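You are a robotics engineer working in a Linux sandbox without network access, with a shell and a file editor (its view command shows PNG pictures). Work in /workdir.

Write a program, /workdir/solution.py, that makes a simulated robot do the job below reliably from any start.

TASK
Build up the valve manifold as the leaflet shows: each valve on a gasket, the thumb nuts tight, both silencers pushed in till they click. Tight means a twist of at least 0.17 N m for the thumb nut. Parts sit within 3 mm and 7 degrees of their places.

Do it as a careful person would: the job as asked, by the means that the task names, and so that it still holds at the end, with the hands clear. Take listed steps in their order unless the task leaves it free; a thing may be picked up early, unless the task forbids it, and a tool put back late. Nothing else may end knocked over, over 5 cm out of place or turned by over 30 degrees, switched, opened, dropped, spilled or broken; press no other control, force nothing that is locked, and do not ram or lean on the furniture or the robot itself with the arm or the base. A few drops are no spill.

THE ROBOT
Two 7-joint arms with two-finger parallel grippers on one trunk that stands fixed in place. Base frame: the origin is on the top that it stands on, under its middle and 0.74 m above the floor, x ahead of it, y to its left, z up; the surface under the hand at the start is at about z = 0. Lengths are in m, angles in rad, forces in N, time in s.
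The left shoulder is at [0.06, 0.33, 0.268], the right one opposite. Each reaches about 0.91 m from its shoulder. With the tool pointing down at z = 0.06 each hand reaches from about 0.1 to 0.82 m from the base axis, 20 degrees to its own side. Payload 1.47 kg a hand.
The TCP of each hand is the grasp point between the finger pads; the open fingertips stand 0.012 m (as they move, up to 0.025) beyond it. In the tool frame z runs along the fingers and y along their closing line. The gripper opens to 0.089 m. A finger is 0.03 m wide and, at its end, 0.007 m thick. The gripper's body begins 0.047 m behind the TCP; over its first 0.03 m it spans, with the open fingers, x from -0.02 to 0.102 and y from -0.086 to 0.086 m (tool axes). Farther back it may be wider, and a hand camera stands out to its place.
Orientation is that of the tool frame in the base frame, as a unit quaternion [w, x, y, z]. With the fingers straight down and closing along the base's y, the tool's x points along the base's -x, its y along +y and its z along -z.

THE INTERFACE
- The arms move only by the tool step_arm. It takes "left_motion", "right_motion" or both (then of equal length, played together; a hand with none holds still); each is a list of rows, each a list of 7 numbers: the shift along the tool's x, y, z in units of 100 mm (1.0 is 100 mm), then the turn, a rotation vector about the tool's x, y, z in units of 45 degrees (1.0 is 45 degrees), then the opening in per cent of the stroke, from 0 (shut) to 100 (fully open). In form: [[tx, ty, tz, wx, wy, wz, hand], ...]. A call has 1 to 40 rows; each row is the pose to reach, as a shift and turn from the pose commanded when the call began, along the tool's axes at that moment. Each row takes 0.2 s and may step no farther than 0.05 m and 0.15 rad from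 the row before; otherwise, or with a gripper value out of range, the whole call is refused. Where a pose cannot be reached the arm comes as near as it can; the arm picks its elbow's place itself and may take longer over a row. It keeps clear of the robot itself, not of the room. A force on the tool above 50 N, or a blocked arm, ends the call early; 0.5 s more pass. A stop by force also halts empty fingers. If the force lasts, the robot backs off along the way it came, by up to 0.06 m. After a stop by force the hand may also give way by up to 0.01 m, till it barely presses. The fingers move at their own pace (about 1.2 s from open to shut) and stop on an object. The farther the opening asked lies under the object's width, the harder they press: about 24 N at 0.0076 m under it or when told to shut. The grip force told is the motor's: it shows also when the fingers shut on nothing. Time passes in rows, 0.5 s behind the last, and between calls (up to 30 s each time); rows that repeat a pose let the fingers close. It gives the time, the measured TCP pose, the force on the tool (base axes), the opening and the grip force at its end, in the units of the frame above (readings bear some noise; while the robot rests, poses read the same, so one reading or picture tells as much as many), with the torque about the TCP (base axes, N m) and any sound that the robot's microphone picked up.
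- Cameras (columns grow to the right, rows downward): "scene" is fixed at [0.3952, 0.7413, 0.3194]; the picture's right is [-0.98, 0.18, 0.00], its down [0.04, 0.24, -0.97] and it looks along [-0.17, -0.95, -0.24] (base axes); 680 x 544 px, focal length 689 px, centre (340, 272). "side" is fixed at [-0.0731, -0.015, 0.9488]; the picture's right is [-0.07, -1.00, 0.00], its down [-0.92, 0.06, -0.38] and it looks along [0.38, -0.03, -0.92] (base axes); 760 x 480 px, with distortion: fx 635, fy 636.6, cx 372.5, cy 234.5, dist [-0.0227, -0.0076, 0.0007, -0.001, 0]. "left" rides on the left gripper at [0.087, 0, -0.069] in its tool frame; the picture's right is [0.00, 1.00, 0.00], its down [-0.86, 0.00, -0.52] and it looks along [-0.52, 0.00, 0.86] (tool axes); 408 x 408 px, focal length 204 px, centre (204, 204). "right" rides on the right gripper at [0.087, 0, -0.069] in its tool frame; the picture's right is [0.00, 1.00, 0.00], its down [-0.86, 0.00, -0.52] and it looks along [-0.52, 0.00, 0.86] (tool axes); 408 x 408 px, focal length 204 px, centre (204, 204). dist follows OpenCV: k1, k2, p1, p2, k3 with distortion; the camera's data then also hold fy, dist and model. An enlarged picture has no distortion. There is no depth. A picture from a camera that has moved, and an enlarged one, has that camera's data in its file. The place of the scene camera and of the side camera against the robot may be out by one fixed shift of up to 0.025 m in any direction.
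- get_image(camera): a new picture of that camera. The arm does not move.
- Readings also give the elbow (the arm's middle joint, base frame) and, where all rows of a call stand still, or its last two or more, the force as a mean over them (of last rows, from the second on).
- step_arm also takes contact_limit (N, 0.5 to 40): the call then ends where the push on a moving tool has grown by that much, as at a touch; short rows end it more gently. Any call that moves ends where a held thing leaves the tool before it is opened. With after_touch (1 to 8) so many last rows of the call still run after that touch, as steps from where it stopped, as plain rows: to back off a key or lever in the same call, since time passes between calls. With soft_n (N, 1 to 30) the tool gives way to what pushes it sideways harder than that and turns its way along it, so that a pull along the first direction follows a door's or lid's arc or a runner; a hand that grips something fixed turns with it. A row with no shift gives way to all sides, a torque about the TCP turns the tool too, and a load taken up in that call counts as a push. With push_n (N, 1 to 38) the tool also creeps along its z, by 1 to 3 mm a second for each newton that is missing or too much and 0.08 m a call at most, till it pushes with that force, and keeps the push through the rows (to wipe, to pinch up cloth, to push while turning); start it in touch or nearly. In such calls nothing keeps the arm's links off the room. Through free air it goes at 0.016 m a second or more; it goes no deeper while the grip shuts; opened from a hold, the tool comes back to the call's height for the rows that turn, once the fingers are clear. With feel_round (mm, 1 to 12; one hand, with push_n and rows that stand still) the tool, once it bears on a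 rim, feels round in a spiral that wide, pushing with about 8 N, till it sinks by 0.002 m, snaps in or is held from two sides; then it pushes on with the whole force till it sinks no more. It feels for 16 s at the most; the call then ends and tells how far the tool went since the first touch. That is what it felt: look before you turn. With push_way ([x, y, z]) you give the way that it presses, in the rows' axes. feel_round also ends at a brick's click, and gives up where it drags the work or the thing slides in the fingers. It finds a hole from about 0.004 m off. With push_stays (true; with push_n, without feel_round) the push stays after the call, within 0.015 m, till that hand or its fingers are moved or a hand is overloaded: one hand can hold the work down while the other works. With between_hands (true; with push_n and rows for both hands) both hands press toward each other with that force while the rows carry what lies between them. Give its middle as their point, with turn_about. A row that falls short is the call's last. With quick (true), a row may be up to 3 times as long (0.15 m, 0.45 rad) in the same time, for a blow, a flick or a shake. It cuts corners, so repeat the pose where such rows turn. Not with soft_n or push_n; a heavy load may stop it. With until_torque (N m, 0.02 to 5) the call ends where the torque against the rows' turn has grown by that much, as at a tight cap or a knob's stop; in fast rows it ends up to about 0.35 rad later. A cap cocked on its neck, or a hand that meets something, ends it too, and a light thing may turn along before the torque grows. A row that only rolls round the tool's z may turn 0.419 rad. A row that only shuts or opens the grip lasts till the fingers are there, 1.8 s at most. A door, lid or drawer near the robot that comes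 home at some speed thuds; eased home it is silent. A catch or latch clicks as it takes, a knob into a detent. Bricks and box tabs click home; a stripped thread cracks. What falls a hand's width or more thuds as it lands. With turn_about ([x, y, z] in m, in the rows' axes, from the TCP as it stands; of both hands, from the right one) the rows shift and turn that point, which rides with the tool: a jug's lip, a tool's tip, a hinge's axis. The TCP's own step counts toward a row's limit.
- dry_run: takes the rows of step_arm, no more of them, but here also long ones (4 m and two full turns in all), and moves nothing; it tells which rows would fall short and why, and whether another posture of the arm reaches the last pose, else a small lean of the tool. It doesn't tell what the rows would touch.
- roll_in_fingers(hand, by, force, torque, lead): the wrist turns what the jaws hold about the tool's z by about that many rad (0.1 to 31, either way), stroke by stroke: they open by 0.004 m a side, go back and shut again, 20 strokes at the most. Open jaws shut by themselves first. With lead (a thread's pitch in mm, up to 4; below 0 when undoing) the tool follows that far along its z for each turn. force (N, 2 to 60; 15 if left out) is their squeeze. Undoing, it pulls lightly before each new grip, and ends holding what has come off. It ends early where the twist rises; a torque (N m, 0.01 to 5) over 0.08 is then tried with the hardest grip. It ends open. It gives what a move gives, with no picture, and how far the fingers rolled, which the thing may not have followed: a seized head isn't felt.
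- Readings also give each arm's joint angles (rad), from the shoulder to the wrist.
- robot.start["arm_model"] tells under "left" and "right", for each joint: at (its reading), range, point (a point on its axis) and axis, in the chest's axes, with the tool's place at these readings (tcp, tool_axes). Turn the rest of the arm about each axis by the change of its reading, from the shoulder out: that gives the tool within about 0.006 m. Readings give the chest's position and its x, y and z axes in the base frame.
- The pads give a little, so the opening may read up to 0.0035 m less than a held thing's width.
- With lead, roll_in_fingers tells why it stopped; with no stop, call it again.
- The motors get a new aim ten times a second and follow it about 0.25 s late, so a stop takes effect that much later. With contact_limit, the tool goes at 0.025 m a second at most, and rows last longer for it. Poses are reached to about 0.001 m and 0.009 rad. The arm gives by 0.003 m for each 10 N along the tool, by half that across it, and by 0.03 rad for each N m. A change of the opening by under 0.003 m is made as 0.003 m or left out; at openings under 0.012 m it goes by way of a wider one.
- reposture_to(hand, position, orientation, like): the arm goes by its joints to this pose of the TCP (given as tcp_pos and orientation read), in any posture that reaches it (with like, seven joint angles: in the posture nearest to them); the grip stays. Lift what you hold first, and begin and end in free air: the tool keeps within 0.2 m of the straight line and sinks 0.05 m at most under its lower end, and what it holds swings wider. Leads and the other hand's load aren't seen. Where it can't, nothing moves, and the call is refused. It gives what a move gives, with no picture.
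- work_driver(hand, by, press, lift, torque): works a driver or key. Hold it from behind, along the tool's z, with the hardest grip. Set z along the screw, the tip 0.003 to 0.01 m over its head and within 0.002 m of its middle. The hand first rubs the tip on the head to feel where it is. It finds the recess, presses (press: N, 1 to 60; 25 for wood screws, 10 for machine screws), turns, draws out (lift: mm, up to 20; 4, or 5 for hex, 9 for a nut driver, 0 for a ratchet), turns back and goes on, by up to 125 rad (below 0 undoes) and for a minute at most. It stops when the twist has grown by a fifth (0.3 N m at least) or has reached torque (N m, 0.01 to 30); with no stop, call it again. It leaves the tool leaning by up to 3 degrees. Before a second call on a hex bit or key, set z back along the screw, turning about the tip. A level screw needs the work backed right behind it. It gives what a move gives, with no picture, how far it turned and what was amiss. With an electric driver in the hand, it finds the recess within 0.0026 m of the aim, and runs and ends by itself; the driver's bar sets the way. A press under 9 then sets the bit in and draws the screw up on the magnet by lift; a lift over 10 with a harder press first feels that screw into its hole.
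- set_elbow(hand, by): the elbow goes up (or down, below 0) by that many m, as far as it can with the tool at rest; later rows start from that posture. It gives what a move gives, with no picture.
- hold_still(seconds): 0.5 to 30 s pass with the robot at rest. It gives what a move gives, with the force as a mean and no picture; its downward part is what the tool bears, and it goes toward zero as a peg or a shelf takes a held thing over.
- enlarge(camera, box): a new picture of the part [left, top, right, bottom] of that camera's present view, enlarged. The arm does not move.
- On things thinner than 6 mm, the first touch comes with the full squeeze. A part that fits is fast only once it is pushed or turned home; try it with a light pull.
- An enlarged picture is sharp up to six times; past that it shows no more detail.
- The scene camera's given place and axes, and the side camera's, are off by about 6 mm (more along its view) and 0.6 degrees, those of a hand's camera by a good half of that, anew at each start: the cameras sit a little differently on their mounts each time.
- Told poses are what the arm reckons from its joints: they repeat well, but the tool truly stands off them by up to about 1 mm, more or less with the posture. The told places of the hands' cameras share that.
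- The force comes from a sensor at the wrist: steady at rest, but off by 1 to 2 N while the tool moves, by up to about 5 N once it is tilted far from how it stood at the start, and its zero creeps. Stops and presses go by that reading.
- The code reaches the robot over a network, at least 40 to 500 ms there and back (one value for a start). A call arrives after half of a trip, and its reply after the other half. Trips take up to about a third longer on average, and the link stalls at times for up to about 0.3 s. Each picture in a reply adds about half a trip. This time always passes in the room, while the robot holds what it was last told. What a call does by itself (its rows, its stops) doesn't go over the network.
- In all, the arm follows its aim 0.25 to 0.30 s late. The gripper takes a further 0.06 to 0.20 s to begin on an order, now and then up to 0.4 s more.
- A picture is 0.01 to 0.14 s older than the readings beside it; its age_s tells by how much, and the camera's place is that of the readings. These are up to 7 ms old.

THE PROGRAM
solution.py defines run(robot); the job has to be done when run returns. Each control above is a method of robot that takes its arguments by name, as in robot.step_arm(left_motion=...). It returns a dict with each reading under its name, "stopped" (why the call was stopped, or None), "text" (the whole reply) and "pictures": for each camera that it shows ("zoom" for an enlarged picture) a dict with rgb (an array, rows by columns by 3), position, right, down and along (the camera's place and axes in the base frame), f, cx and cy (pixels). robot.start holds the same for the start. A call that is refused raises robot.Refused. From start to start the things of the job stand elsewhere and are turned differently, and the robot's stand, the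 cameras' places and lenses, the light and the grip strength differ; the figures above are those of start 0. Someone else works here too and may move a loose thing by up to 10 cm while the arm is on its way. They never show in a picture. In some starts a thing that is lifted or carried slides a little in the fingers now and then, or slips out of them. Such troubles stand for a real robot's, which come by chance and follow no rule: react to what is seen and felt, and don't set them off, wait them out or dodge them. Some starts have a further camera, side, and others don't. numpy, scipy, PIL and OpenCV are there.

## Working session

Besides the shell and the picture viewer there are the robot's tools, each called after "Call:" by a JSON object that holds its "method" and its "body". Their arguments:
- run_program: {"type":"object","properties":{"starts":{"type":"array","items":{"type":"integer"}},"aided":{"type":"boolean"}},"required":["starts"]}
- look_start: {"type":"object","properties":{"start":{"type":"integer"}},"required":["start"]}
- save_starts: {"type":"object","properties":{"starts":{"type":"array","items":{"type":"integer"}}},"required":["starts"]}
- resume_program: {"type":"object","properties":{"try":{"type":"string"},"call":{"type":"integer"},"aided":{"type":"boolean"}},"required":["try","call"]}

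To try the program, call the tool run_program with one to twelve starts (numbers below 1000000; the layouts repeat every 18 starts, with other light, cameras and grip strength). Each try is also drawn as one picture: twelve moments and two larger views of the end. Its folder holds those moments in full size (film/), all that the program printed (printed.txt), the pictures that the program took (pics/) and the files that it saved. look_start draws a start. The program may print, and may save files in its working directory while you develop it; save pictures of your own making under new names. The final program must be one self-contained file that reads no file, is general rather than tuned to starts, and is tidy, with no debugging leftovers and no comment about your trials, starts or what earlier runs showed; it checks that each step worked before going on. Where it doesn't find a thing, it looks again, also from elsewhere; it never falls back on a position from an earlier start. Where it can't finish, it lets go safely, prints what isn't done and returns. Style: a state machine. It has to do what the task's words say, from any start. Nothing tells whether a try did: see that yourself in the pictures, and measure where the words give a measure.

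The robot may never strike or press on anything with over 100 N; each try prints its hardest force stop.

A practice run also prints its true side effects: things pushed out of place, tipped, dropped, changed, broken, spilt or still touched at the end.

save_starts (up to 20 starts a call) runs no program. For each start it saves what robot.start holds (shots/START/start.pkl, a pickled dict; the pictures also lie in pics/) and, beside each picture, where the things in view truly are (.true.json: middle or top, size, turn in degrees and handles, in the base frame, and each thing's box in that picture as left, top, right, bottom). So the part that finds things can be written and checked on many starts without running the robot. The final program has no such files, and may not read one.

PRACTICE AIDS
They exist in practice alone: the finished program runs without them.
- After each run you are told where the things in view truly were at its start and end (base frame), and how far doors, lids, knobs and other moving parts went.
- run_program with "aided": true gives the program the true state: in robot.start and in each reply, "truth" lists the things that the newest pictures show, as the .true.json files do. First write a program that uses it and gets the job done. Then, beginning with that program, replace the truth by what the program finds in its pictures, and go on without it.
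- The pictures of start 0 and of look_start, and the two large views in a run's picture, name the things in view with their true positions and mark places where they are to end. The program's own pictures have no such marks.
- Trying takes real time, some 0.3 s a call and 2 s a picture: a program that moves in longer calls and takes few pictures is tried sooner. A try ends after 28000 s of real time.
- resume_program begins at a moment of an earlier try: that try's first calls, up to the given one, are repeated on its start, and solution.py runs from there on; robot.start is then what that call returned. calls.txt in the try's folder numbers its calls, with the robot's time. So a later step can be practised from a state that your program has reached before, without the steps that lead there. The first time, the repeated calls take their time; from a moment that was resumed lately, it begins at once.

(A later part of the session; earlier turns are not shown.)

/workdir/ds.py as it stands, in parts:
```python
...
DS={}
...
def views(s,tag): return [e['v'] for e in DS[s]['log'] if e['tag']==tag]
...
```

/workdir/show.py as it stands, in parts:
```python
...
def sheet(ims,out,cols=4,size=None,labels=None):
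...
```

```bash
cd /workdir && cat src/b_manifold.py src/c_parts.py
```

```text
# ------------------------------------------------------------------ the manifold
# Its frame: origin at the foot of the middle stud, x away from the fittings, y toward station 1.

MANIFOLD_TOP = 33.5 * MM
STATIONS = (50, 0, -50)
EXHAUSTS = (103, -103)
STUD_HEIGHT = 42 * MM
STATION_PORTS = [(x, y) for x in (-11, 11, 21) for y in (-5, 5)]
PORTS = np.array([(x, y + station, 0) for station in STATIONS for x, y in STATION_PORTS]) * MM


def port_spots(view):
    """The pixels of round black spots on bare metal that have the size of the manifold's ports."""
    scale = view.f / max(view.eye[2] - MANIFOLD_TOP, 0.05)
    around = cv2.medianBlur(view.rgb.astype(np.uint8), 2 * int(7 * MM * scale) + 3).astype(np.float32) + 1
    shade = cv2.GaussianBlur(view.rgb.mean(2), (0, 0), 0.6) / around.mean(2)
    window = np.ones((2 * int(3 * MM * scale) + 1,) * 2, np.uint8)
    deepest = cv2.erode(shade, window)
    darkness = np.where((deepest < 0.7) & (around.min(2) > 0.7 * around.max(2)), 0.5 * (1 + deepest) - shade, -0.2)
    dark = cv2.resize(darkness, None, fx=3, fy=3, interpolation=cv2.INTER_CUBIC) > 0
    spots = []
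    for outline in cv2.findContours(dark.astype(np.uint8), cv2.RETR_LIST, cv2.CHAIN_APPROX_NONE)[0]:
        if not 12 < len(outline) < 600:
            continue
        rim = view.on_level((outline[:, 0] + 0.5) / 3, MANIFOLD_TOP)[:, :2]
        middle = rim.mean(0)
        a, b, c = np.linalg.lstsq(np.c_[2 * (rim - middle), np.ones(len(rim))], np.sum((rim - middle) ** 2, 1), rcond=None)[0]
        radii = np.linalg.norm(rim - middle - (a, b), axis=1)
        if 1.5 * MM < radii.mean() < 2.5 * MM + 0.5 / scale and radii.std() < 0.1 * MM + 0.15 / scale:
            spots.append(view.project(np.r_[middle + (a, b), MANIFOLD_TOP]))
    return np.reshape(spots, (-1, 2))


def match_ports(spots, near=None):
    """Lays the port pattern on spots (x, y). Gives the manifold's pose and (spot, port) pairs, or None."""
    best = (12 if near is None else 7, None)  # unless its place is known, all three stations have to show
    spots, ports = spots[:, 0] + 1j * spots[:, 1], PORTS[:, 0] + 1j * PORTS[:, 1]
    for i, j in itertools.permutations(range(len(spots)), 2):
        for pitch in (6, 12):
            factor = (spots[j] - spots[i]) / (ports[pitch] - ports[0])
            if abs(abs(factor) - 1) > 0.12:
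                continue
            for k in range(len(ports) - pitch):
                origin = spots[i] - factor * ports[k]
                if near is not None and abs(origin - complex(*near[:2, 3])) > 20 * MM:
                    continue
                gaps = np.abs(spots[:, None] - origin - factor * ports)
                hits = gaps.min(1) < 1.5 * MM
                worth = hits.sum() - gaps.min(1)[hits].mean() / (2 * MM)
                if worth > best[0]:
                    pairs = np.c_[np.flatnonzero(hits), gaps.argmin(1)[hits]]
                    best = (worth, (flat(origin.real, origin.imag, MANIFOLD_TOP, np.angle(factor)), pairs))
    return best[1]


def sight_ports(view, near=None):
    """The manifold's rough pose in this view, with the pixels of the ports seen and their places on it."""
    pixels = port_spots(view)
    match = match_ports(view.on_level(pixels, MANIFOLD_TOP), near)
    return match and (match[0], pixels[match[1][:, 0]], PORTS[match[1][:, 1]])


def solve_camera(sightings, rough):
    """The camera's offset from its told place and the manifold's pose, from (view, pixels, ports) sightings."""
    def manifold(x):
        return rough @ nudge(x[6:])

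    def misses(x):
        rows = [x[:3] / (4 * MM), x[3:6] / (0.5 * DEG), [x[8] / (1 * MM)], x[9:11] / (0.15 * DEG)]
        for view, pixels, ports in sightings:
            view.camera = view.told @ nudge(x[:6])
            points = place(manifold(x), ports)
            rows.append((view.on_level(pixels, points[:, 2:]) - points)[:, :2].ravel() / (0.4 * MM))
        return np.concatenate(rows)

    solution = least_squares(misses, np.zeros(12), x_scale=1e-3, loss="soft_l1", f_scale=1.5)
    return nudge(solution.x[:6]), manifold(solution.x), np.std(misses(solution.x)[9:]) * 0.4 * MM


# ------------------------------------------------------------------ the parts
# Their frames: origin in the middle of the underside (of gasket and valve: under the stud hole),
# z up as built in, x away from the pin hole. Their shapes are given in mm.

GASKET_THICK, VALVE_HEIGHT, STEM_LENGTH = 3 * MM, 28 * MM, 14.5 * MM
HUES = {"red": 10, "yellow": 46, "green": 130, "blue": 220}
CHROMA = {"red": np.array([1, -0.7, -0.3]), "blue": np.array([-0.8, -0.2, 1]),
          "green": np.array([-0.7, 1, -0.3]), "yellow": np.array([0.6, 0.4, -1])}
SILENCER_PROFILE = ((1, 14.5, 3.9), (14.5, 22.5, 7.6), (22.5, 49, 7.5))


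def block(low, high, eye):
    """The edges of a coloured block that the eye sees; beyond its outline there is less colour."""
    limits, found = np.array([low, high], float), []
    for a, b, c in ((0, 1, 2), (1, 2, 0), (2, 0, 1)):
        for i, j in itertools.product((0, 1), repeat=2):
            ways = [np.eye(3)[axis] * (2 * end - 1) for axis, end in ((a, i), (b, j))]
            start, end = limits.copy()
            start[[a, b]] = end[[a, b]] = limits[i, a], limits[j, b]
            facing = [unit(eye / MM - (start + end) / 2) @ way for way in ways]
            if max(facing) > 0.15 and min(facing) < 0.02:
                found.append(line(start, end, ways[np.argmin(facing)]))
            elif min(facing) > 0.15:
                found.append(line(start, end))
    return np.vstack(found)


def gasket_edges(eye):
    holes = [(0, 0, 3.45), (-22, 0, 2.95)] + [(x, y, 2.25) for x, y in STATION_PORTS]
    return np.vstack([block((-32, -13, 0), (32, 13, 3), eye)] + [ring(x, y, 3, r, "in", 12) for x, y, r in holes])


def valve_edges(eye):
    body = block((-32, -13, 0), (32, 13, 28), eye)
    hidden = (body[:, 0] > 31.9 * MM) & (body[:, 2] < 27.9 * MM) & (eye[0] > 32 * MM)
    return np.vstack([body[~hidden], ring(0, 0, 28, 3.65, "in", 20), ring(-22, 0, 28, 3.15, "in", 20), frame(14.1, 30.4, 10.2, 28, -1)])


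def nut_edges(eye):
    return np.vstack([ring(0, 0, 16, 3.3, None, 32), ring(0, 0, 15.5, 11.7, None, 32)])


def silencer_edges(eye):
    """The outline of the turned body as the eye sees it, and the line between its black and white."""
    x, y, height = eye / MM
    toward, distance = np.arctan2(y, x), max(np.hypot(x, y), 9)
    near, far = (toward - 1.3, toward + 1.3), (toward + np.pi - 1.3, toward + np.pi + 1.3)
    found = [ring(0, 0, 22.5, 7.5, None, 14, near), ring(0, 0, 51, 6, None, 12, far if height > 51 else near)]
    if height < 14.5 + 0.5 * distance:
        found.append(ring(0, 0, 0, 3, None, 8, near if height > 0 else far))
    for low, high, radius in SILENCER_PROFILE:
        low, high = (low, high) if low > 1 else (low, high - np.clip(7 * (height - high) / distance, 0, 11))
        for angle in toward + np.array([-1, 1]) * np.arccos(radius / distance):
            rim = radius * np.cos(angle), radius * np.sin(angle)
            found.append(line((*rim, low), (*rim, high), spacing=1.5))
    return np.vstack(found)


def grid(xs, ys, zs):
    return np.array(list(itertools.product(xs, ys, zs)), float) * MM


def circle(radius, z, count=12):
    return ring(0, 0, z, radius, count=count)[:, :3]


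def slab(x0, x1, y0, y1, z, spacing=4):
    """Points all over a level rectangle."""
    return grid(np.linspace(x0, x1, int((x1 - x0) / spacing) + 2), np.linspace(y0, y1, int((y1 - y0) / spacing) + 2), [z])


@dataclass(eq=False)
class Kind:
    """A kind of part in one way of resting."""
    name: str
    edges: Callable
    channel: np.ndarray    # the mix of colours in which its edges show best
    patches: list          # (look, points); the first lies round its middle and tells nothing of its heading
    bulk: np.ndarray       # points on it that a gripper has to keep off
    width: float           # across the grip
    level: float = 5 * MM  # the height of its origin in a tray
    rise: float = 2        # by how many mm that may differ
    rest: np.ndarray = field(default_factory=lambda: np.eye(4))
    headings: int = 1      # how many the search has to try
    is_round: bool = False

    @property
    def middle(self):
        return self.patches[0][1].mean(0)


def valve(colour):
    return Kind(f"{colour} valve", valve_edges, CHROMA[colour],
                [("hole", circle(1.5, 28, 4)), (colour, circle(8, 28, 6)), ("black", grid((37, 42, 50), (-9, 9), [27])),
                 (colour, grid((-28, -18, -8, 2, 10), (-9.5, 9.5), [28])), ("not " + colour, grid((18, 26), (-6, 0, 6), [28])),
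                 ("edge", grid((-28, -14, 0), (-13, 13), [28]))],
                slab(-32, 54, -13, 13, 28), 26 * MM, headings=36)


GASKET = Kind("gasket", gasket_edges, CHROMA["red"],
              [("red", circle(7, 3, 6)), ("red", grid((-28, -16, 16, 28), (-10, 10), [3])), ("not red", circle(0.7, 3, 3)),
               ("not red", np.vstack([grid((-26, 0, 26), (-18, 18), [3]), grid((-38, 38), (-7, 7), [3])]))],
              slab(-32, 32, -13, 13, 3), 26 * MM, level=14 * MM, rise=8, headings=36)
VALVES = {colour: valve(colour) for colour in ("blue", "yellow", "green")}
NUT = Kind("thumb nut", nut_edges, GREY,
           [("hole", circle(1.5, 16, 4)), ("plain", circle(7.5, 16)), ("edge", circle(11.5, 16, 20)), ("not hole", circle(7.5, 16))],
           np.vstack([circle(12, 16, 30), circle(6, 16)]), 24 * MM, is_round=True)
SILENCER_BULK = np.vstack([circle(4, z, 8) for z in range(0, 15, 3)] + [circle(8, z) for z in range(15, 52, 3)])
STANDING_SILENCER = Kind("silencer", silencer_edges, GREY,
                         [("plain", circle(4, 51, 6)), ("not hole", circle(1.5, 51, 4)), ("edge", circle(7.5, 50, 16)),
                          ("plain", grid([0], [0], (32, 38, 44))), ("not edge", circle(1.5, 51, 4))],
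                         SILENCER_BULK, 16 * MM, level=7.5 * MM, is_round=True)
LYING_SILENCER = Kind("silencer", silencer_edges, GREY,
                      [("plain", grid([0], (-2, 2), (33, 37))), ("black", grid([0], [0], (4, 8, 12))), ("black", grid([0], (-4, 0, 4), [18.5])),
                       ("plain", grid([0], (-4, 4), (27, 36, 45))), ("edge", grid([0], (-7.5, 7.5), (27, 33, 39, 45))),
                       ("not black", grid([0], (-9, 9), (3, 8)))],
                      SILENCER_BULK, 16 * MM, level=13 * MM, rest=turn(y=np.pi / 2), headings=36, is_round=True)
KINDS = [GASKET, *VALVES.values(), NUT, LYING_SILENCER, STANDING_SILENCER]


# ------------------------------------------------------------------ finding parts

def ramp(value, zero, one):
    return np.clip((value - zero) / (one - zero), 0, 1).astype(np.float32)


def looks_of(view, level):
    """Images that tell, from 0 to 1, how much each pixel has of a look."""
    scale = MM * view.f / view.depth(view.on_level(np.array(view.rgb.shape[1::-1]) / 2, level))
    rgb = cv2.GaussianBlur(view.rgb, (0, 0), 0.4 * scale)
    hue, saturation, value = cv2.split(cv2.cvtColor(rgb / 255, cv2.COLOR_RGB2HSV))
    coloured = ramp(saturation, 0.3, 0.42) * ramp(value, 0.12, 0.2)
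    looks = {name: coloured * ramp(np.abs((hue - middle + 180) % 360 - 180), 22 + 18 * (middle > 90), 14 + 18 * (middle > 90))
             for name, middle in HUES.items()}
    looks["plain"] = ramp(saturation, 0.4, 0.27) * ramp(value, 0.22, 0.32)
    looks["black"] = ramp(value, 0.36, 0.26) * (1 - coloured)
    grey = rgb.mean(2)
    looks["hole"] = ramp(grey / (cv2.medianBlur(grey.astype(np.uint8), 2 * int(8 * scale) + 1) + 1.0), 0.85, 0.65)
    slopes = np.gradient(np.log(rgb + 15), axis=(0, 1))
    steep = np.hypot(*slopes).max(2) * scale
    looks["edge"] = cv2.dilate(ramp(steep, 0.03, 0.08), np.ones((2 * int(scale + 0.5) + 1,) * 2, np.uint8))
    return looks


def likeness(view, looks, kind, rotation, origins, least=0.0, patches=slice(None)):
    """How much the picture looks like the part at each origin: the worst and the mean of its patches."""
    worst, total = np.ones(len(origins)), np.zeros(len(origins))
    for look, points in kind.patches[patches]:
        alive = np.flatnonzero(worst >= least)
        for chunk in np.array_split(alive, len(alive) // 30000 + 1) if len(alive) else []:
            share = view.at(view.project(origins[chunk, None] + points @ rotation.T), looks[look.split()[-1]]).mean(1)
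            share = 1 - share if look.startswith("not") else share
            worst[chunk], total[chunk] = np.minimum(worst[chunk], share), total[chunk] + share
    return np.where(worst >= least, (worst + total / len(kind.patches[patches])) / 2, 0)


def spot(view, looks, kind, middles, least):
    """Where parts of this kind seem to rest, best first, given the places to try for their middles."""
    middles = middles[view.sees(middles)]
    middles = middles[likeness(view, looks, kind, kind.rest[:3, :3], middles - place(kind.rest, kind.middle), 0.5, slice(1)) > 0]
    poses = [turn(z=2 * np.pi * k / kind.headings) @ kind.rest for k in range(kind.headings)]
    scores = np.array([likeness(view, looks, kind, T[:3, :3], middles - place(T, kind.middle), 0.5) for T in poses])
    found = []
    while scores.size and scores.max() > least:
        k, i = np.unravel_index(np.argmax(scores), scores.shape)
        best = np.flatnonzero((scores[k] > scores[k, i] - 0.03) & (np.linalg.norm(middles - middles[i], axis=1) < 5 * MM))
        found.append((shift(*(middles[best].mean(0) - place(poses[k], kind.middle))) @ poses[k], scores[k, i]))
        scores[:, np.linalg.norm((middles - middles[i])[:, :2], axis=1) < 0.9 * kind.width] = 0
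    return found


def measure(views, kind, guess, rise):
    """Fits a resting part, whose height may be out by rise (mm). Gives its pose and the share of edges found."""
    slack = np.abs(kind.rest[:3, :3].T) @ np.array([[4, 1.0], [4, 1.0], [rise, 10]])
    if kind.is_round:
        slack[2, 1] = 0
    guesses = [guess, guess @ turn(z=np.pi)] if kind is GASKET else [guess]
    return max((fit_edges(views, kind.edges, kind.channel, T, slack.T.ravel()) for T in guesses), key=lambda fit: fit[1])


def survey(view, centre, radius, floor):
    """All parts that rest about the centre, as (kind, pose); floor gives the height of what is under them."""
    looks, parts = looks_of(view, centre[2]), []
    xy = centre[:2] + slab(-radius / MM, radius / MM, -radius / MM, radius / MM, 0, 1.5)[:, :2]
    for kind in KINDS:
        heights = floor(xy) + kind.level + place(kind.rest, kind.middle)[2]
        for guess, _ in spot(view, looks, kind, np.c_[xy, heights], 0.88)[:6]:
            T, share = measure([view], kind, guess, kind.rise)
            pixel, scale = view.project(place(T, kind.middle)), view.f / view.depth(T[:3, 3])
            taken = any(np.linalg.norm(view.project(place(U, other.bulk)) - pixel, axis=1).min() < 4 * MM * scale for other, U in parts)
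            if share > 0.65 and not taken:
                parts.append((kind, T))
    return parts


def confirm(far, near, kind, guess):
    """Seeks the part in a near view along the ray of a far one and fits it to both. Gives its pose or None."""
    middle = place(guess, kind.middle)
    ray = far.on_level(far.project(middle), middle[2] + np.arange(-18, 36, 1.5)[:, None] * MM)
    places = (ray[:, None] + grid((-1.5, 0, 1.5), (-1.5, 0, 1.5), [0])).reshape(-1, 3)
    for T, _ in spot(near, looks_of(near, middle[2]), kind, places, 0.8)[:1]:
        T, share = measure([far, near], kind, T, 4)
        if share > 0.6:
            return T
    return None
```

```bash
cd /workdir && cat dev.py exp1.py collect.py ds.py t_survey.py show.py; cat layouts.txt | head -80
```

```text
import glob, pickle, time, sys, os
sys.path.insert(0,'/workdir')
_src=''.join(open(f).read() for f in sorted(glob.glob('/workdir/src/*.py')))
open('/tmp/_sol_%d.py'%os.getpid(),'w').write(_src)
exec(compile(_src,'/tmp/_sol_%d.py'%os.getpid(),'exec'))
np.set_printoptions(precision=2,suppress=True,linewidth=170)
def vec(T):
    v=as_vector(T); return np.r_[v[:3]*1e3,v[3:]/DEG]
def overlay(view,samples,T,k=2,im=None,col=(0,255,255)):
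    if im is None: im=cv2.resize(view.rgb.clip(0,255).astype(np.uint8),None,fx=k,fy=k,interpolation=cv2.INTER_CUBIC)
    if callable(samples): samples=samples(place(inv(T),view.eye))
    P=place(T,samples[:,:3]); s=view.sees(P)
    for u,ok in zip(view.project(P)*k-0.5,s):
        if abs(u).max()<1e4: cv2.circle(im,(int(round(u[0]*16)),int(round(u[1]*16))),16,col if ok else (255,0,255),-1,cv2.LINE_AA,4)
    return im
def pack(v): 
    d=dict(v.__dict__); d['rgb']=d['rgb'].astype(np.uint8); return d
def unpack(d):
    v=View.__new__(View); v.__dict__.update(d); v.rgb=v.rgb.astype(np.float32); return v
import sys; sys.path.insert(0,'/workdir')
from dev import *
LOG=[]; OUT=open('o.txt','a')
def P(*a): print(*a,file=OUT,flush=True)
def keep(tag,v,**k): LOG.append(dict(tag=tag,view=pack(v),**k)); return v
def yaw_path(h,p,y0,y1,tilt=0):
    p0=h.aim[:3,3]; n=int(abs(y1-y0)/1.5)+1
    return [tool_pose(p0+(np.array(p)-p0)*(i+1)/n,y0+(y1-y0)*(i+1)/n,tilt*(i+1)/n) for i in range(n)]
def calibrate(h):
    h.go(tool_pose((0.31,-0.04+h.side*0.02,0.25),0,20*DEG))
    v=keep('find',h.look((0.29,-0.04,0.033),0.17))
    M=sight_ports(v)[0]; P(vec(M))
    S=[];y0=0
    for yaw,tilt,off in[(0,25,(0.01,0,0.11)),(85,0,(0,0,0.1)),(170,0,(-0.01,0,0.1)),(60,-25,(0,0,0.1)),(0,-30,(0,0,0.09)),(0,0,(0,0.05,0.09)),(0,0,(0,-0.05,0.09))]:
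        y=heading(M)+h.side*yaw*DEG
        h.go(*yaw_path(h,place(M,off),y0,y,tilt*DEG)); y0=y
        v=keep('cal',h.look(M[:3,3],0.062)); s=sight_ports(v,M)
        P(yaw,tilt,s and len(s[1]),h.joints)
        if s: S.append((v,*s[1:]))
    h.correction,M,rms=solve_camera(S,M)
    P(h.name,'corr',vec(h.correction),'M',vec(M),rms*1e3)
    for v,px,po in S:
        W=place(M,po); e=(v.on_level(px,W[:,2:])-W)[:,:2]*1e3; P(e.mean(0),e.std(0))
    return M
def F(h): return np.array(h.reading('wrist_force'))
def scene(robot,Pt,rad,tag):
    pic=robot.start['pictures']['scene'] if 'scene' in robot.start['pictures'] else SC
    d=np.array(Pt)-pic['position']; z=d@pic['along']
    u=pic['cx']+pic['f']*(d@pic['right'])/z; v=pic['cy']+pic['f']*(d@pic['down'])/z; r=rad*pic['f']/z
    q=robot.enlarge(camera='scene',box=[max(0,int(u-r)),max(0,int(v-r*.8)),min(680,int(u+r)),min(544,int(v+r*.8))])
    LOG.append(dict(tag=tag,scene=q['pictures']['zoom']['rgb']))
SC=pickle.load(open('/workdir/shots/0/start.pkl','rb'))['pictures']['scene']
exec(open('/workdir/exp1.py').read())
def run(robot):
    rd={k:v for k,v in robot.start.items() if k!='pictures'}
    L,R=Hand(robot,'left',rd),Hand(robot,'right',rd)
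    t0=time.time(); TR={}
    def things(r):
        T=r['truth']; return T['things'] if isinstance(T,dict) else T
    def note(r):
        for t in things(r): TR[(t['name'],tuple(np.round(t['centre'],2)))]=t
    note(robot.start)
    def shot(h,tag,*a,**k):
        v=h.look(*a); note(rd); keep(tag,v,truth=things(rd),hand=h.name,**k); P(tag,rd['time_s'],h.joints,v.rgb.shape); return v
    def over(p,height,yaw=0,tilt=31*DEG):
        T=tool_pose((0,0,0),yaw,tilt); C=T@LENS_MOUNT
        return shift(*(np.array(p)-C[:3,2]*height-C[:3,3]))@T
    try:
        L.go_home(); P(L.joints,rd['time_s']); R.go_home(); P(R.joints,rd['time_s'])
        R.grip(0); P('grip',R.reading('grasp_force')); R.force(); P('grip',R.reading('grasp_force')); R.grip(STROKE); L.grip(0); L.force(); P('grip',L.reading('grasp_force')); L.grip(STROKE)
        R.travel(over((0.28,-0.04,0.033),0.33,0,25*DEG))
        v=shot(R,'find',(0.28,-0.04,0.033),0.19); s=sight_ports(v); P('ports',s and (len(s[1]),vec(s[0])))
        m=[t for t in TR.values() if 'manifold' in t['name']][0]['centre']; m=np.array([m[0],m[1],0.033])
        shot(R,'find_wide'); M=flat(*m)
        for yaw,tilt,off in[(0,25,(0.01,0,0.11)),(85,0,(0,0,0.1)),(170,0,(-0.01,0,0.1)),(60,-25,(0,0,0.1)),(0,-30,(0,0,0.09)),(0,0,(0,0.05,0.09)),(0,0,(0,-0.05,0.09))]:
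            R.travel(tool_pose(place(M,off),-yaw*DEG,tilt*DEG)); shot(R,'cal',m,0.062)
        R.travel(over(m+(0.17,0,0.02),0.25,0,-12*DEG)); shot(R,'leaflet',m+(0.17,0,0.02),0.17)
        p=m+(0,-0.26,-0.02)
        R.travel(over(p,0.27,-20*DEG,25*DEG)); shot(R,'yellow',p,0.14); shot(R,'yellow_wide')
        parts=[t for t in TR.values() if 'nut' in t['name'] or 'silencer' in t['name']]
        for t in parts:
            c=np.array(t['centre']); R.travel(tool_pose(c+(0,0,0.085),-30*DEG)); shot(R,'close',c,0.035,part=t)
        R.travel(tool_pose((0.3,-0.36,0.28),-30*DEG),settle=0)
        p=m+(0.02,0.26,-0.02)
        L.travel(over(p,0.27,0,25*DEG)); shot(L,'grey',p,0.14); shot(L,'grey_wide')
        parts=[t for t in TR.values() if 'gasket' in t['name']][:1]+[t for t in TR.values() if 'solenoid' in t['name']]
        for t in parts:
            c=np.array(t['centre']); L.travel(tool_pose(c+(0,0,0.085),0)); shot(L,'close',c,0.05,part=t)
        P(time.time()-t0)
    finally:
        pickle.dump(LOG,open('log.pkl','wb')); pickle.dump(list(TR.values()),open('truth.pkl','wb'))
from dev import *
from show import sheet
DS={}
for d in sorted(glob.glob('/workdir/runs/01[56]_start*')):
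    s=int(d.split('start')[1]); L=pickle.load(open(d+'/log.pkl','rb'))
    for e in L: e['v']=unpack(e['view'])
    DS[s]=dict(log=L,truth=pickle.load(open(d+'/truth.pkl','rb')))
def views(s,tag): return [e['v'] for e in DS[s]['log'] if e['tag']==tag]
def tr(s,name): return [t for t in DS[s]['truth'] if name in t['name']]
CORR=pickle.load(open('/workdir/corr.pkl','rb'))
for s in DS:
    if CORR.get(s) is not None:
        for e in DS[s]['log']:
            if e['hand']=='right': e['v'].camera=e['v'].told@CORR[s]
def planimg(v,T,z,half,res=0.2):
    g=np.arange(-half,half,res)+res/2; X,Y=np.meshgrid(g,g)
    P=place(T,np.stack([X,Y,np.full_like(X,z)],-1)*1e-3)
    return v.at(v.project(P)).clip(0,255).astype(np.uint8)
def gridlines(im,half,res,step):
    im=im.copy()
    for k in np.arange(-half//step*step,half,step):
        p=int((k+half)/res); 
        if 0<=p<im.shape[0]: im[p,::3]=(0,255,255) if k else (255,0,0); im[::3,p]=(0,255,255) if k else (255,0,0)
    return im
from ds import *
ims=[];lab=[]
def centre(k,T): return place(T,(0.011,0,0.014) if 'valve' in k.name else (0,0,0.0255) if k.name=='silencer' else (0,0,0.008) if k is NUT else (0,0,0.0015))
for s in DS:
  for tag in('yellow','grey'):
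    v=views(s,tag)[0]; c=v.on_level([204,204],0.01); t=time.time()
    parts=survey(v,c,0.14,lambda xy:np.zeros(len(xy))); t=time.time()-t
    out=[]
    for k,T in parts:
        mid=centre(k,T)
        TT=tr(s,k.name.split()[-1] if 'valve' not in k.name else 'solenoid'); x=min(TT,key=lambda x:np.linalg.norm(np.array(x['centre'][:2])-mid[:2]))
        d=np.linalg.norm(np.array(x['centre'][:2])-mid[:2])
        o=f"{'!' if d>.011 else ''}{k.name[:3]}{'S' if k is STANDING_SILENCER else ''}:{measure([v],k,T,k.rise)[1]:.2f}"
        for e in DS[s]['log']:
            if e['tag']=='close' and e['part']['centre']==x['centre'] and d<.011:
                U=confirm(v,e['v'],k,T)
                if U is None: o+='>None'; ims.append(overlay(e['v'],k.edges,T,1)); lab.append(f'{s} fail')
                else:
                    o+=f">{measure([v,e['v']],k,U,4)[1]:.2f}"+(str(np.round((centre(k,U)-x['centre'])*1e3).astype(int)) if tag=='yellow' and CORR[s] is not None else '')
                    if s in(26,29) and (k.name=='silencer' or k is GASKET or k.name[0]=='g'): ims.append(overlay(e['v'],k.edges,U,1)); lab.append(s)
        out.append(o)
    print(s,tag,round(t,1),len(parts),' '.join(out))
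sheet(ims[:12],'v/conf.png',4,None,lab)
import pickle,sys,numpy as np
from PIL import Image, ImageDraw
def sheet(ims,out,cols=4,size=None,labels=None):
    ims=[Image.fromarray(np.ascontiguousarray(i)).convert('RGB') for i in ims]
    if size: ims=[i.resize((size,int(size*i.size[1]/i.size[0])),Image.LANCZOS) for i in ims]
    w=max(i.size[0] for i in ims);h=max(i.size[1] for i in ims)
    W=Image.new('RGB',(w*cols,h*((len(ims)+cols-1)//cols)))
    for k,i in enumerate(ims):
        ImageDraw.Draw(i).text((2,2),str(labels[k] if labels else k),fill=(255,0,255))
        W.paste(i,((k%cols)*w,(k//cols)*h))
    W.save(out)
--- 0
   grey valve tray [0.323, 0.222, 0.009] [0.185, 0.21, 0.017] -90.0 
   leaflet [0.538, -0.04, 0.133] [0.42, 0.193, 0.265] -90.0 
   silencer [0.331, -0.275, 0.033] [0.016, 0.016, 0.051] 91.0 
   silencer [0.332, -0.335, 0.033] [0.016, 0.016, 0.051] 91.0 
   solenoid valve [0.367, 0.168, 0.019] [0.026, 0.086, 0.028] -90.0 
   solenoid valve [0.367, 0.222, 0.019] [0.026, 0.086, 0.028] -90.0 
   solenoid valve [0.367, 0.276, 0.019] [0.026, 0.086, 0.028] -90.0 
   thumb nut [0.261, -0.252, 0.013] [0.024, 0.024, 0.016] 91.0 
   thumb nut [0.263, -0.36, 0.013] [0.024, 0.024, 0.016] 91.0 
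   thumb nut [0.287, -0.29, 0.013] [0.024, 0.024, 0.016] -3.0 
   valve gasket [0.268, 0.168, 0.019] [0.026, 0.064, 0.003] -90.0 
   valve gasket [0.268, 0.222, 0.019] [0.026, 0.064, 0.003] -90.0 
   valve gasket [0.268, 0.276, 0.019] [0.026, 0.064, 0.003] -90.0 
   valve manifold [0.303, -0.04, 0.038] [0.264, 0.1, 0.075] -90.0 
   yellow parts tray [0.297, -0.306, 0.011] [0.185, 0.15, 0.022] -89.0 
--- 1
   blue t-shirt [0.302, -0.669, 0.04] None None {'corners': [[0.226, -0.573, 0.006], [0.305, -0.783, 0.012], [0.391, -0.722, 0.009], [0.313, -0.55, 0.012]], 'top_z': 0.118, 'own_corners': [[0.346, -0.728, 0.006], [0.298, -0.692, 0.005], [0.309, -0.57, 0.005], [0.385, -0.708, 0.005]], 'lies_open': 0.17, 'neck': [0.295, -0.644, 0.061]}
   grey valve tray [0.322, 0.124, 0.009] [0.185, 0.21, 0.017] -90.0 
   leaflet [0.538, -0.14, 0.133] [0.42, 0.193, 0.265] -90.0 
   shirt basket [0.3, -0.665, 0.025] [0.27, 0.225, 0.05] -90.0 
   silencer [0.319, -0.351, 0.013] [0.016, 0.016, 0.051] -148.0 
   silencer [0.338, -0.428, 0.033] [0.016, 0.016, 0.051] 93.0 
   solenoid valve [0.365, 0.178, 0.019] [0.026, 0.086, 0.028] -90.0 
   solenoid valve [0.366, 0.07, 0.019] [0.026, 0.086, 0.028] -90.0 
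   solenoid valve [0.366, 0.124, 0.019] [0.026, 0.086, 0.028] -90.0 
   thumb nut [0.264, -0.347, 0.013] [0.024, 0.024, 0.016] 93.0 
   thumb nut [0.269, -0.455, 0.013] [0.024, 0.024, 0.016] 93.0 
   thumb nut [0.276, -0.392, 0.013] [0.024, 0.024, 0.016] 51.0 
   valve gasket [0.266, 0.177, 0.019] [0.026, 0.064, 0.003] -90.0 
   valve gasket [0.267, 0.069, 0.019] [0.026, 0.064, 0.003] -90.0 
   valve gasket [0.267, 0.123, 0.019] [0.026, 0.064, 0.003] -90.0 
   valve manifold [0.303, -0.14, 0.038] [0.264, 0.1, 0.075] -90.0 
--- 2
   grey valve tray [0.323, 0.322, 0.009] [0.185, 0.21, 0.017] -90.0 
   leaflet [0.538, 0.06, 0.133] [0.42, 0.193, 0.265] -90.0 
   orange t-shirt [0.301, 0.591, 0.04] None None {'corners': [[0.226, 0.687, 0.007], [0.305, 0.477, 0.012], [0.391, 0.538, 0.009], [0.313, 0.711, 0.012]], 'top_z': 0.118, 'own_corners': [[0.346, 0.532, 0.006], [0.298, 0.568, 0.005], [0.308, 0.69, 0.005], [0.385, 0.552, 0.005]], 'lies_open': 0.17, 'neck': [0.295, 0.616, 0.061]}
   silencer [0.327, -0.208, 0.013] [0.016, 0.016, 0.051] 15.0 
   silencer [0.354, -0.158, 0.013] [0.016, 0.016, 0.051] -96.0 
   solenoid valve [0.367, 0.268, 0.019] [0.026, 0.086, 0.028] -90.0 
   solenoid valve [0.367, 0.322, 0.019] [0.026, 0.086, 0.028] -90.0 
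   solenoid valve [0.367, 0.376, 0.019] [0.026, 0.086, 0.028] -90.0 
   thumb nut [0.254, -0.195, 0.013] [0.024, 0.024, 0.016] 162.0 
   thumb nut [0.278, -0.146, 0.013] [0.024, 0.024, 0.016] 162.0 
   thumb nut [0.33, -0.257, 0.013] [0.024, 0.024, 0.016] -64.0 
   valve gasket [0.268, 0.268, 0.019] [0.026, 0.064, 0.003] -90.0 
   valve gasket [0.268, 0.322, 0.019] [0.026, 0.064, 0.003] -90.0 
   valve gasket [0.268, 0.376, 0.019] [0.026, 0.064, 0.003] -90.0 
   valve manifold [0.303, 0.06, 0.038] [0.264, 0.1, 0.075] -90.0 
   yellow parts tray [0.303, -0.202, 0.011] [0.185, 0.15, 0.022] -90.0 
--- 3
   folded blue t-shirt [0.503, -0.483, 0.031] [0.215, 0.244, 0.021] -89.0 
   grey valve tray [0.26, 0.263, 0.009] [0.185, 0.21, 0.017] -85.0 
   leaflet [0.488, 0.01, 0.133] [0.42, 0.193, 0.265] -90.0 
   silencer [0.263, -0.242, 0.013] [0.016, 0.016, 0.051] 105.0 
   silencer [0.3, -0.262, 0.013] [0.016, 0.016, 0.051] 116.0 
   solenoid valve [0.3, 0.321, 0.019] [0.026, 0.086, 0.028] -85.0 
   solenoid valve [0.304, 0.267, 0.019] [0.026, 0.086, 0.028] -85.0 
   solenoid valve [0.309, 0.213, 0.019] [0.026, 0.086, 0.028] -85.0 
   thumb nut [0.219, -0.247, 0.013] [0.024, 0.024, 0.016] 89.0 
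   thumb nut [0.231, -0.294, 0.013] [0.024, 0.024, 0.016] 116.0 
   thumb nut [0.247, -0.201, 0.013] [0.024, 0.024, 0.016] -31.0 
   valve gasket [0.201, 0.313, 0.019] [0.026, 0.064, 0.003] -85.0 
   valve gasket [0.206, 0.259, 0.019] [0.026, 0.064, 0.003] -85.0 
   valve gasket [0.21, 0.205, 0.019] [0.026, 0.064, 0.003] -85.0 
   valve manifold [0.253, 0.01, 0.038] [0.264, 0.1, 0.075] -90.0 
   yellow parts tray [0.254, -0.248, 0.011] [0.185, 0.15, 0.022] -91.0 
--- 4
   blue t-shirt [0.302, -0.569, 0.04] None None {'corners': [[0.226, -0.473, 0.006], [0.306, -0.683, 0.012], [0.392, -0.622, 0.009], [0.313, -0.449, 0.012]], 'top_z': 0.118, 'own_corners': [[0.347, -0.628, 0.006], [0.298, -0.592, 0.005], [0.309, -0.47, 0.005], [0.385, -0.608, 0.005]], 'lies_open': 0.17, 'neck': [0.295, -0.544, 0.061]}
   grey valve tray [0.323, 0.222, 0.009] [0.185, 0.21, 0.017] -90.0 
   leaflet [0.543, -0.042, 0.133] [0.42, 0.193, 0.265] -91.0 
   silencer [0.338, -0.332, 0.033] [0.016, 0.016, 0.051] 90.0 
   silencer [0.338, -0.272, 0.033] [0.016, 0.016, 0.051] 90.0 
   solenoid valve [0.367, 0.168, 0.019] [0.026, 0.086, 0.028] -90.0 
   solenoid valve [0.367, 0.222, 0.019] [0.026, 0.086, 0.028] -90.0 
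   solenoid valve [0.367, 0.276, 0.019] [0.026, 0.086, 0.028] -90.0 
   thumb nut [0.268, -0.356, 0.013] [0.024, 0.024, 0.016] 90.0 
   thumb nut [0.268, -0.302, 0.013] [0.024, 0.024, 0.016] 90.0 
   thumb nut [0.286, -0.248, 0.013] [0.024, 0.024, 0.016] -142.0 
   valve gasket [0.268, 0.168, 0.019] [0.026, 0.064, 0.003] -90.0 
```

View /workdir/start0/pics/000_side.png

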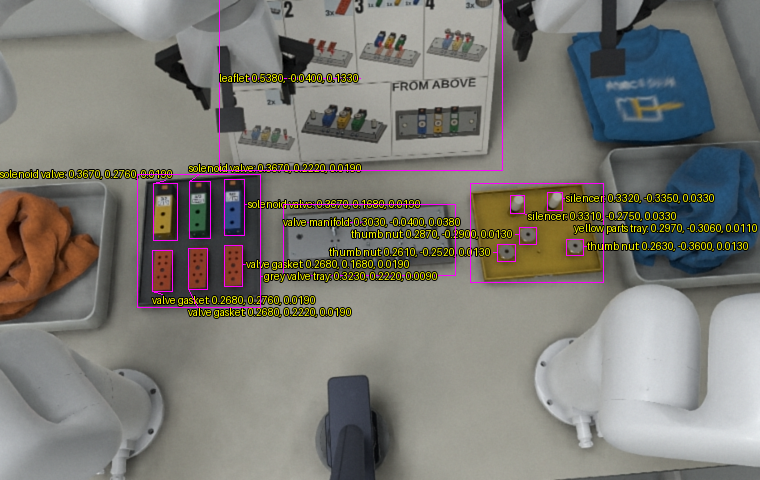

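View /workdir/start0/pics/000_scene.png

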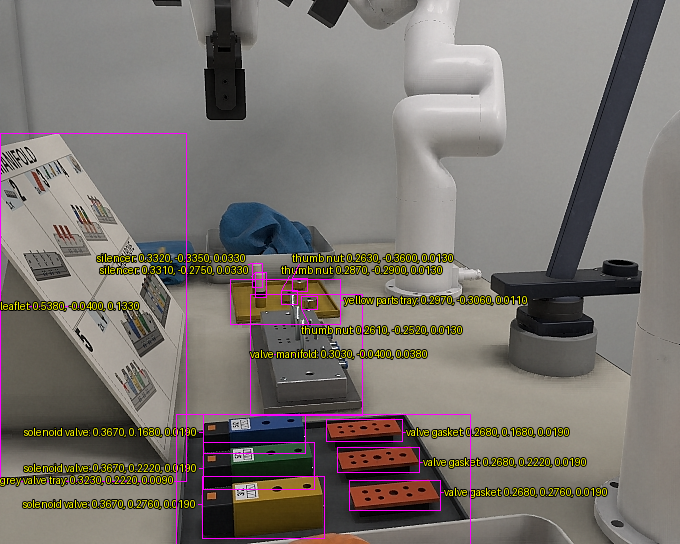

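```bash
cd /workdir && python3 -c "
from ds import *
ims=[];lab=[]
for s in DS:
    ims.append(views(s,'yellow')[0].rgb.astype(np.uint8)); lab.append(s)
sheet(ims,'v/y.png',4,400,lab)
ims=[];lab=[]
for s in DS:
    ims.append(views(s,'leaflet')[0].rgb.astype(np.uint8)); lab.append(s)
sheet(ims,'v/l.png',4,400,lab)
"; ls runs; ls shots | head -50; sed -n 80,400p layouts.txt | grep -v "valve gasket\|solenoid\|leaflet" | cut -c1-110
```

```text
002_start0
003_start0
004_start0
005_start0
006_start0
007_start0
008_start0
009_start0
010_start0
011_start0
012_start0
013_start0
014_start19
014_start20
015_start19
015_start20
015_start21
015_start22
016_start23
016_start24
016_start25
016_start26
016_start27
016_start28
016_start29
017_start21
0
1
10
11
12
13
14
15
16
17
2
3
4
5
6
7
8
9
   valve manifold [0.303, -0.04, 0.038] [0.264, 0.1, 0.075] -90.0 
   yellow parts tray [0.303, -0.302, 0.011] [0.185, 0.15, 0.022] -90.0 
--- 5
   grey valve tray [0.312, 0.267, 0.009] [0.185, 0.21, 0.017] -91.0 
   orange t-shirt [0.301, 0.541, 0.04] None None {'corners': [[0.226, 0.637, 0.007], [0.305, 0.427, 0.012], [0
   silencer [0.294, -0.284, 0.013] [0.016, 0.016, 0.051] 120.0 
   silencer [0.316, -0.195, 0.013] [0.016, 0.016, 0.051] 51.0 
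   thumb nut [0.255, -0.2, 0.013] [0.024, 0.024, 0.016] 93.0 
   thumb nut [0.258, -0.254, 0.013] [0.024, 0.024, 0.016] 93.0 
   thumb nut [0.335, -0.301, 0.013] [0.024, 0.024, 0.016] -5.0 
   valve manifold [0.303, 0.01, 0.038] [0.264, 0.1, 0.075] -90.0 
   yellow parts tray [0.293, -0.252, 0.011] [0.185, 0.15, 0.022] -87.0 
--- 6
   grey valve tray [0.314, 0.281, 0.009] [0.185, 0.21, 0.017] -94.0 
   orange t-shirt [0.302, 0.541, 0.04] None None {'corners': [[0.226, 0.637, 0.007], [0.305, 0.427, 0.012], [0
   silencer [0.319, -0.204, 0.013] [0.016, 0.016, 0.051] 12.0 
   silencer [0.334, -0.244, 0.013] [0.016, 0.016, 0.051] 170.0 
   thumb nut [0.268, -0.306, 0.013] [0.024, 0.024, 0.016] 90.0 
   thumb nut [0.268, -0.252, 0.013] [0.024, 0.024, 0.016] 90.0 
   thumb nut [0.268, -0.198, 0.013] [0.024, 0.024, 0.016] 90.0 
   valve manifold [0.303, 0.01, 0.038] [0.264, 0.1, 0.075] -90.0 
   yellow parts tray [0.303, -0.252, 0.011] [0.185, 0.15, 0.022] -90.0 
--- 7
   grey valve tray [0.323, 0.222, 0.009] [0.185, 0.21, 0.017] -90.0 
   silencer [0.306, -0.259, 0.013] [0.016, 0.016, 0.051] 114.0 
   silencer [0.328, -0.301, 0.013] [0.016, 0.016, 0.051] 159.0 
   thumb nut [0.256, -0.259, 0.013] [0.024, 0.024, 0.016] 54.0 
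   thumb nut [0.268, -0.356, 0.013] [0.024, 0.024, 0.016] 90.0 
   thumb nut [0.268, -0.302, 0.013] [0.024, 0.024, 0.016] 90.0 
   valve manifold [0.303, -0.04, 0.038] [0.264, 0.1, 0.075] -90.0 
   yellow parts tray [0.303, -0.302, 0.011] [0.185, 0.15, 0.022] -90.0 
--- 8
   folded blue t-shirt [0.503, -0.533, 0.031] [0.215, 0.244, 0.021] -89.0 
   folded blue t-shirt [0.511, -0.528, 0.01] [0.215, 0.244, 0.021] -91.0 
   grey valve tray [0.261, 0.219, 0.009] [0.185, 0.21, 0.017] -88.0 
   silencer [0.272, -0.366, 0.013] [0.016, 0.016, 0.051] -122.0 
   silencer [0.29, -0.276, 0.033] [0.016, 0.016, 0.051] 95.0 
   thumb nut [0.218, -0.259, 0.013] [0.024, 0.024, 0.016] 95.0 
   thumb nut [0.223, -0.313, 0.013] [0.024, 0.024, 0.016] 95.0 
   thumb nut [0.287, -0.313, 0.013] [0.024, 0.024, 0.016] -76.0 
   valve manifold [0.253, -0.04, 0.038] [0.264, 0.1, 0.075] -90.0 
--- 9
   folded blue t-shirt [0.553, -0.533, 0.031] [0.215, 0.244, 0.021] -89.0 
   grey valve tray [0.323, 0.222, 0.009] [0.185, 0.21, 0.017] -90.0 
   silencer [0.336, -0.313, 0.013] [0.016, 0.016, 0.051] 25.0 
   silencer [0.338, -0.272, 0.033] [0.016, 0.016, 0.051] 90.0 
   thumb nut [0.268, -0.356, 0.013] [0.024, 0.024, 0.016] 90.0 
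   thumb nut [0.268, -0.302, 0.013] [0.024, 0.024, 0.016] 90.0 
   thumb nut [0.292, -0.258, 0.013] [0.024, 0.024, 0.016] -151.0 
   valve manifold [0.303, -0.04, 0.038] [0.264, 0.1, 0.075] -90.0 
   yellow parts tray [0.303, -0.302, 0.011] [0.185, 0.15, 0.022] -90.0 
--- 10
   grey valve tray [0.323, 0.322, 0.009] [0.185, 0.21, 0.017] -90.0 
   silencer [0.343, -0.146, 0.013] [0.016, 0.016, 0.051] -56.0 
   silencer [0.349, -0.253, 0.013] [0.016, 0.016, 0.051] 41.0 
   thumb nut [0.268, -0.256, 0.013] [0.024, 0.024, 0.016] 90.0 
   thumb nut [0.268, -0.202, 0.013] [0.024, 0.024, 0.016] 90.0 
   thumb nut [0.282, -0.157, 0.013] [0.024, 0.024, 0.016] -172.0 
   valve manifold [0.303, 0.06, 0.038] [0.264, 0.1, 0.075] -90.0 
   yellow parts tray [0.303, -0.202, 0.011] [0.185, 0.15, 0.022] -90.0 
--- 11
   blue t-shirt [0.302, -0.669, 0.04] None None {'corners': [[0.226, -0.573, 0.006], [0.306, -0.783, 0.012], [
   grey valve tray [0.323, 0.122, 0.009] [0.185, 0.21, 0.017] -90.0 
   shirt basket [0.3, -0.665, 0.025] [0.27, 0.225, 0.05] -90.0 
   silencer [0.303, -0.355, 0.013] [0.016, 0.016, 0.051] -167.0 
   silencer [0.344, -0.411, 0.013] [0.016, 0.016, 0.051] -50.0 
   thumb nut [0.268, -0.456, 0.013] [0.024, 0.024, 0.016] 90.0 
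   thumb nut [0.268, -0.402, 0.013] [0.024, 0.024, 0.016] 90.0 
   thumb nut [0.268, -0.348, 0.013] [0.024, 0.024, 0.016] 90.0 
   valve manifold [0.303, -0.14, 0.038] [0.264, 0.1, 0.075] -90.0 
--- 12
   blue t-shirt [0.302, -0.669, 0.04] None None {'corners': [[0.226, -0.573, 0.006], [0.305, -0.783, 0.012], [
   grey valve tray [0.323, 0.122, 0.009] [0.185, 0.21, 0.017] -90.0 
   shirt basket [0.3, -0.665, 0.025] [0.27, 0.225, 0.05] -90.0 
   silencer [0.341, -0.456, 0.013] [0.016, 0.016, 0.051] 133.0 
   silencer [0.35, -0.346, 0.014] [0.016, 0.016, 0.051] 177.0 
   thumb nut [0.268, -0.456, 0.013] [0.024, 0.024, 0.016] 90.0 
   thumb nut [0.309, -0.359, 0.013] [0.024, 0.024, 0.016] -130.0 
   thumb nut [0.311, -0.414, 0.013] [0.024, 0.024, 0.016] 130.0 
   valve manifold [0.303, -0.14, 0.038] [0.264, 0.1, 0.075] -90.0 
--- 13
   grey valve tray [0.313, 0.273, 0.009] [0.185, 0.21, 0.017] -87.0 
   silencer [0.324, -0.204, 0.013] [0.016, 0.016, 0.051] -17.0 
   silencer [0.338, -0.282, 0.033] [0.016, 0.016, 0.051] 90.0 
   thumb nut [0.268, -0.306, 0.013] [0.024, 0.024, 0.016] 90.0 
   thumb nut [0.268, -0.252, 0.013] [0.024, 0.024, 0.016] 90.0 
   thumb nut [0.268, -0.198, 0.013] [0.024, 0.024, 0.016] 90.0 
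   valve manifold [0.303, 0.01, 0.038] [0.264, 0.1, 0.075] -90.0 
   yellow parts tray [0.303, -0.252, 0.011] [0.185, 0.15, 0.022] -90.0 
--- 14
   folded blue t-shirt [0.553, -0.583, 0.031] [0.215, 0.244, 0.021] -89.0 
   folded blue t-shirt [0.562, -0.578, 0.01] [0.215, 0.244, 0.021] -91.0 
   grey valve tray [0.311, 0.17, 0.009] [0.185, 0.21, 0.017] -90.0 
   silencer [0.322, -0.306, 0.013] [0.016, 0.016, 0.051] -78.0 
   silencer [0.332, -0.404, 0.013] [0.016, 0.016, 0.051] -118.0 
   thumb nut [0.274, -0.303, 0.013] [0.024, 0.024, 0.016] 99.0 
   thumb nut [0.282, -0.357, 0.013] [0.024, 0.024, 0.016] 99.0 
   thumb nut [0.29, -0.41, 0.013] [0.024, 0.024, 0.016] 99.0 
   valve manifold [0.303, -0.09, 0.038] [0.264, 0.1, 0.075] -90.0 
--- 15
   blue t-shirt [0.302, -0.569, 0.04] None None {'corners': [[0.226, -0.473, 0.006], [0.306, -0.683, 0.012], [
   folded blue t-shirt [0.553, -0.533, 0.031] [0.215, 0.244, 0.021] -89.0 
   silencer [0.316, -0.273, 0.013] [0.016, 0.016, 0.051] 142.0 
   silencer [0.333, -0.351, 0.013] [0.016, 0.016, 0.051] 110.0 
   thumb nut [0.258, -0.36, 0.013] [0.024, 0.024, 0.016] 35.0 
   thumb nut [0.268, -0.302, 0.013] [0.024, 0.024, 0.016] 90.0 
   thumb nut [0.268, -0.248, 0.013] [0.024, 0.024, 0.016] 90.0 
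   valve manifold [0.303, -0.04, 0.038] [0.264, 0.1, 0.075] -90.0 
   yellow parts tray [0.303, -0.302, 0.011] [0.185, 0.15, 0.022] -90.0 
--- 16
   folded blue t-shirt [0.553, -0.483, 0.031] [0.215, 0.244, 0.021] -89.0 
   grey valve tray [0.323, 0.272, 0.009] [0.185, 0.21, 0.017] -90.0 
   silencer [0.32, -0.215, 0.013] [0.016, 0.016, 0.051] 97.0 
   silencer [0.33, -0.256, 0.013] [0.016, 0.016, 0.051] -59.0 
   thumb nut [0.255, -0.265, 0.013] [0.024, 0.024, 0.016] 88.0 
   thumb nut [0.257, -0.211, 0.013] [0.024, 0.024, 0.016] 88.0 
   thumb nut [0.304, -0.303, 0.013] [0.024, 0.024, 0.016] -30.0 
   valve manifold [0.303, 0.01, 0.038] [0.264, 0.1, 0.075] -90.0 
   yellow parts tray [0.29, -0.267, 0.011] [0.185, 0.15, 0.022] -92.0 
--- 17
   blue t-shirt [0.302, -0.669, 0.04] None None {'corners': [[0.226, -0.573, 0.006], [0.305, -0.783, 0.012], [
   grey valve tray [0.317, 0.121, 0.009] [0.185, 0.21, 0.017] -92.0 
   shirt basket [0.3, -0.665, 0.025] [0.27, 0.225, 0.05] -90.0 
   silencer [0.293, -0.346, 0.013] [0.016, 0.016, 0.051] 138.0 
   silencer [0.304, -0.44, 0.013] [0.016, 0.016, 0.051] 63.0 
   thumb nut [0.255, -0.457, 0.013] [0.024, 0.024, 0.016] 89.0 
   thumb nut [0.256, -0.403, 0.013] [0.024, 0.024, 0.016] 89.0 
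   thumb nut [0.257, -0.349, 0.013] [0.024, 0.024, 0.016] 89.0 
   valve manifold [0.303, -0.14, 0.038] [0.264, 0.1, 0.075] -90.0 
```

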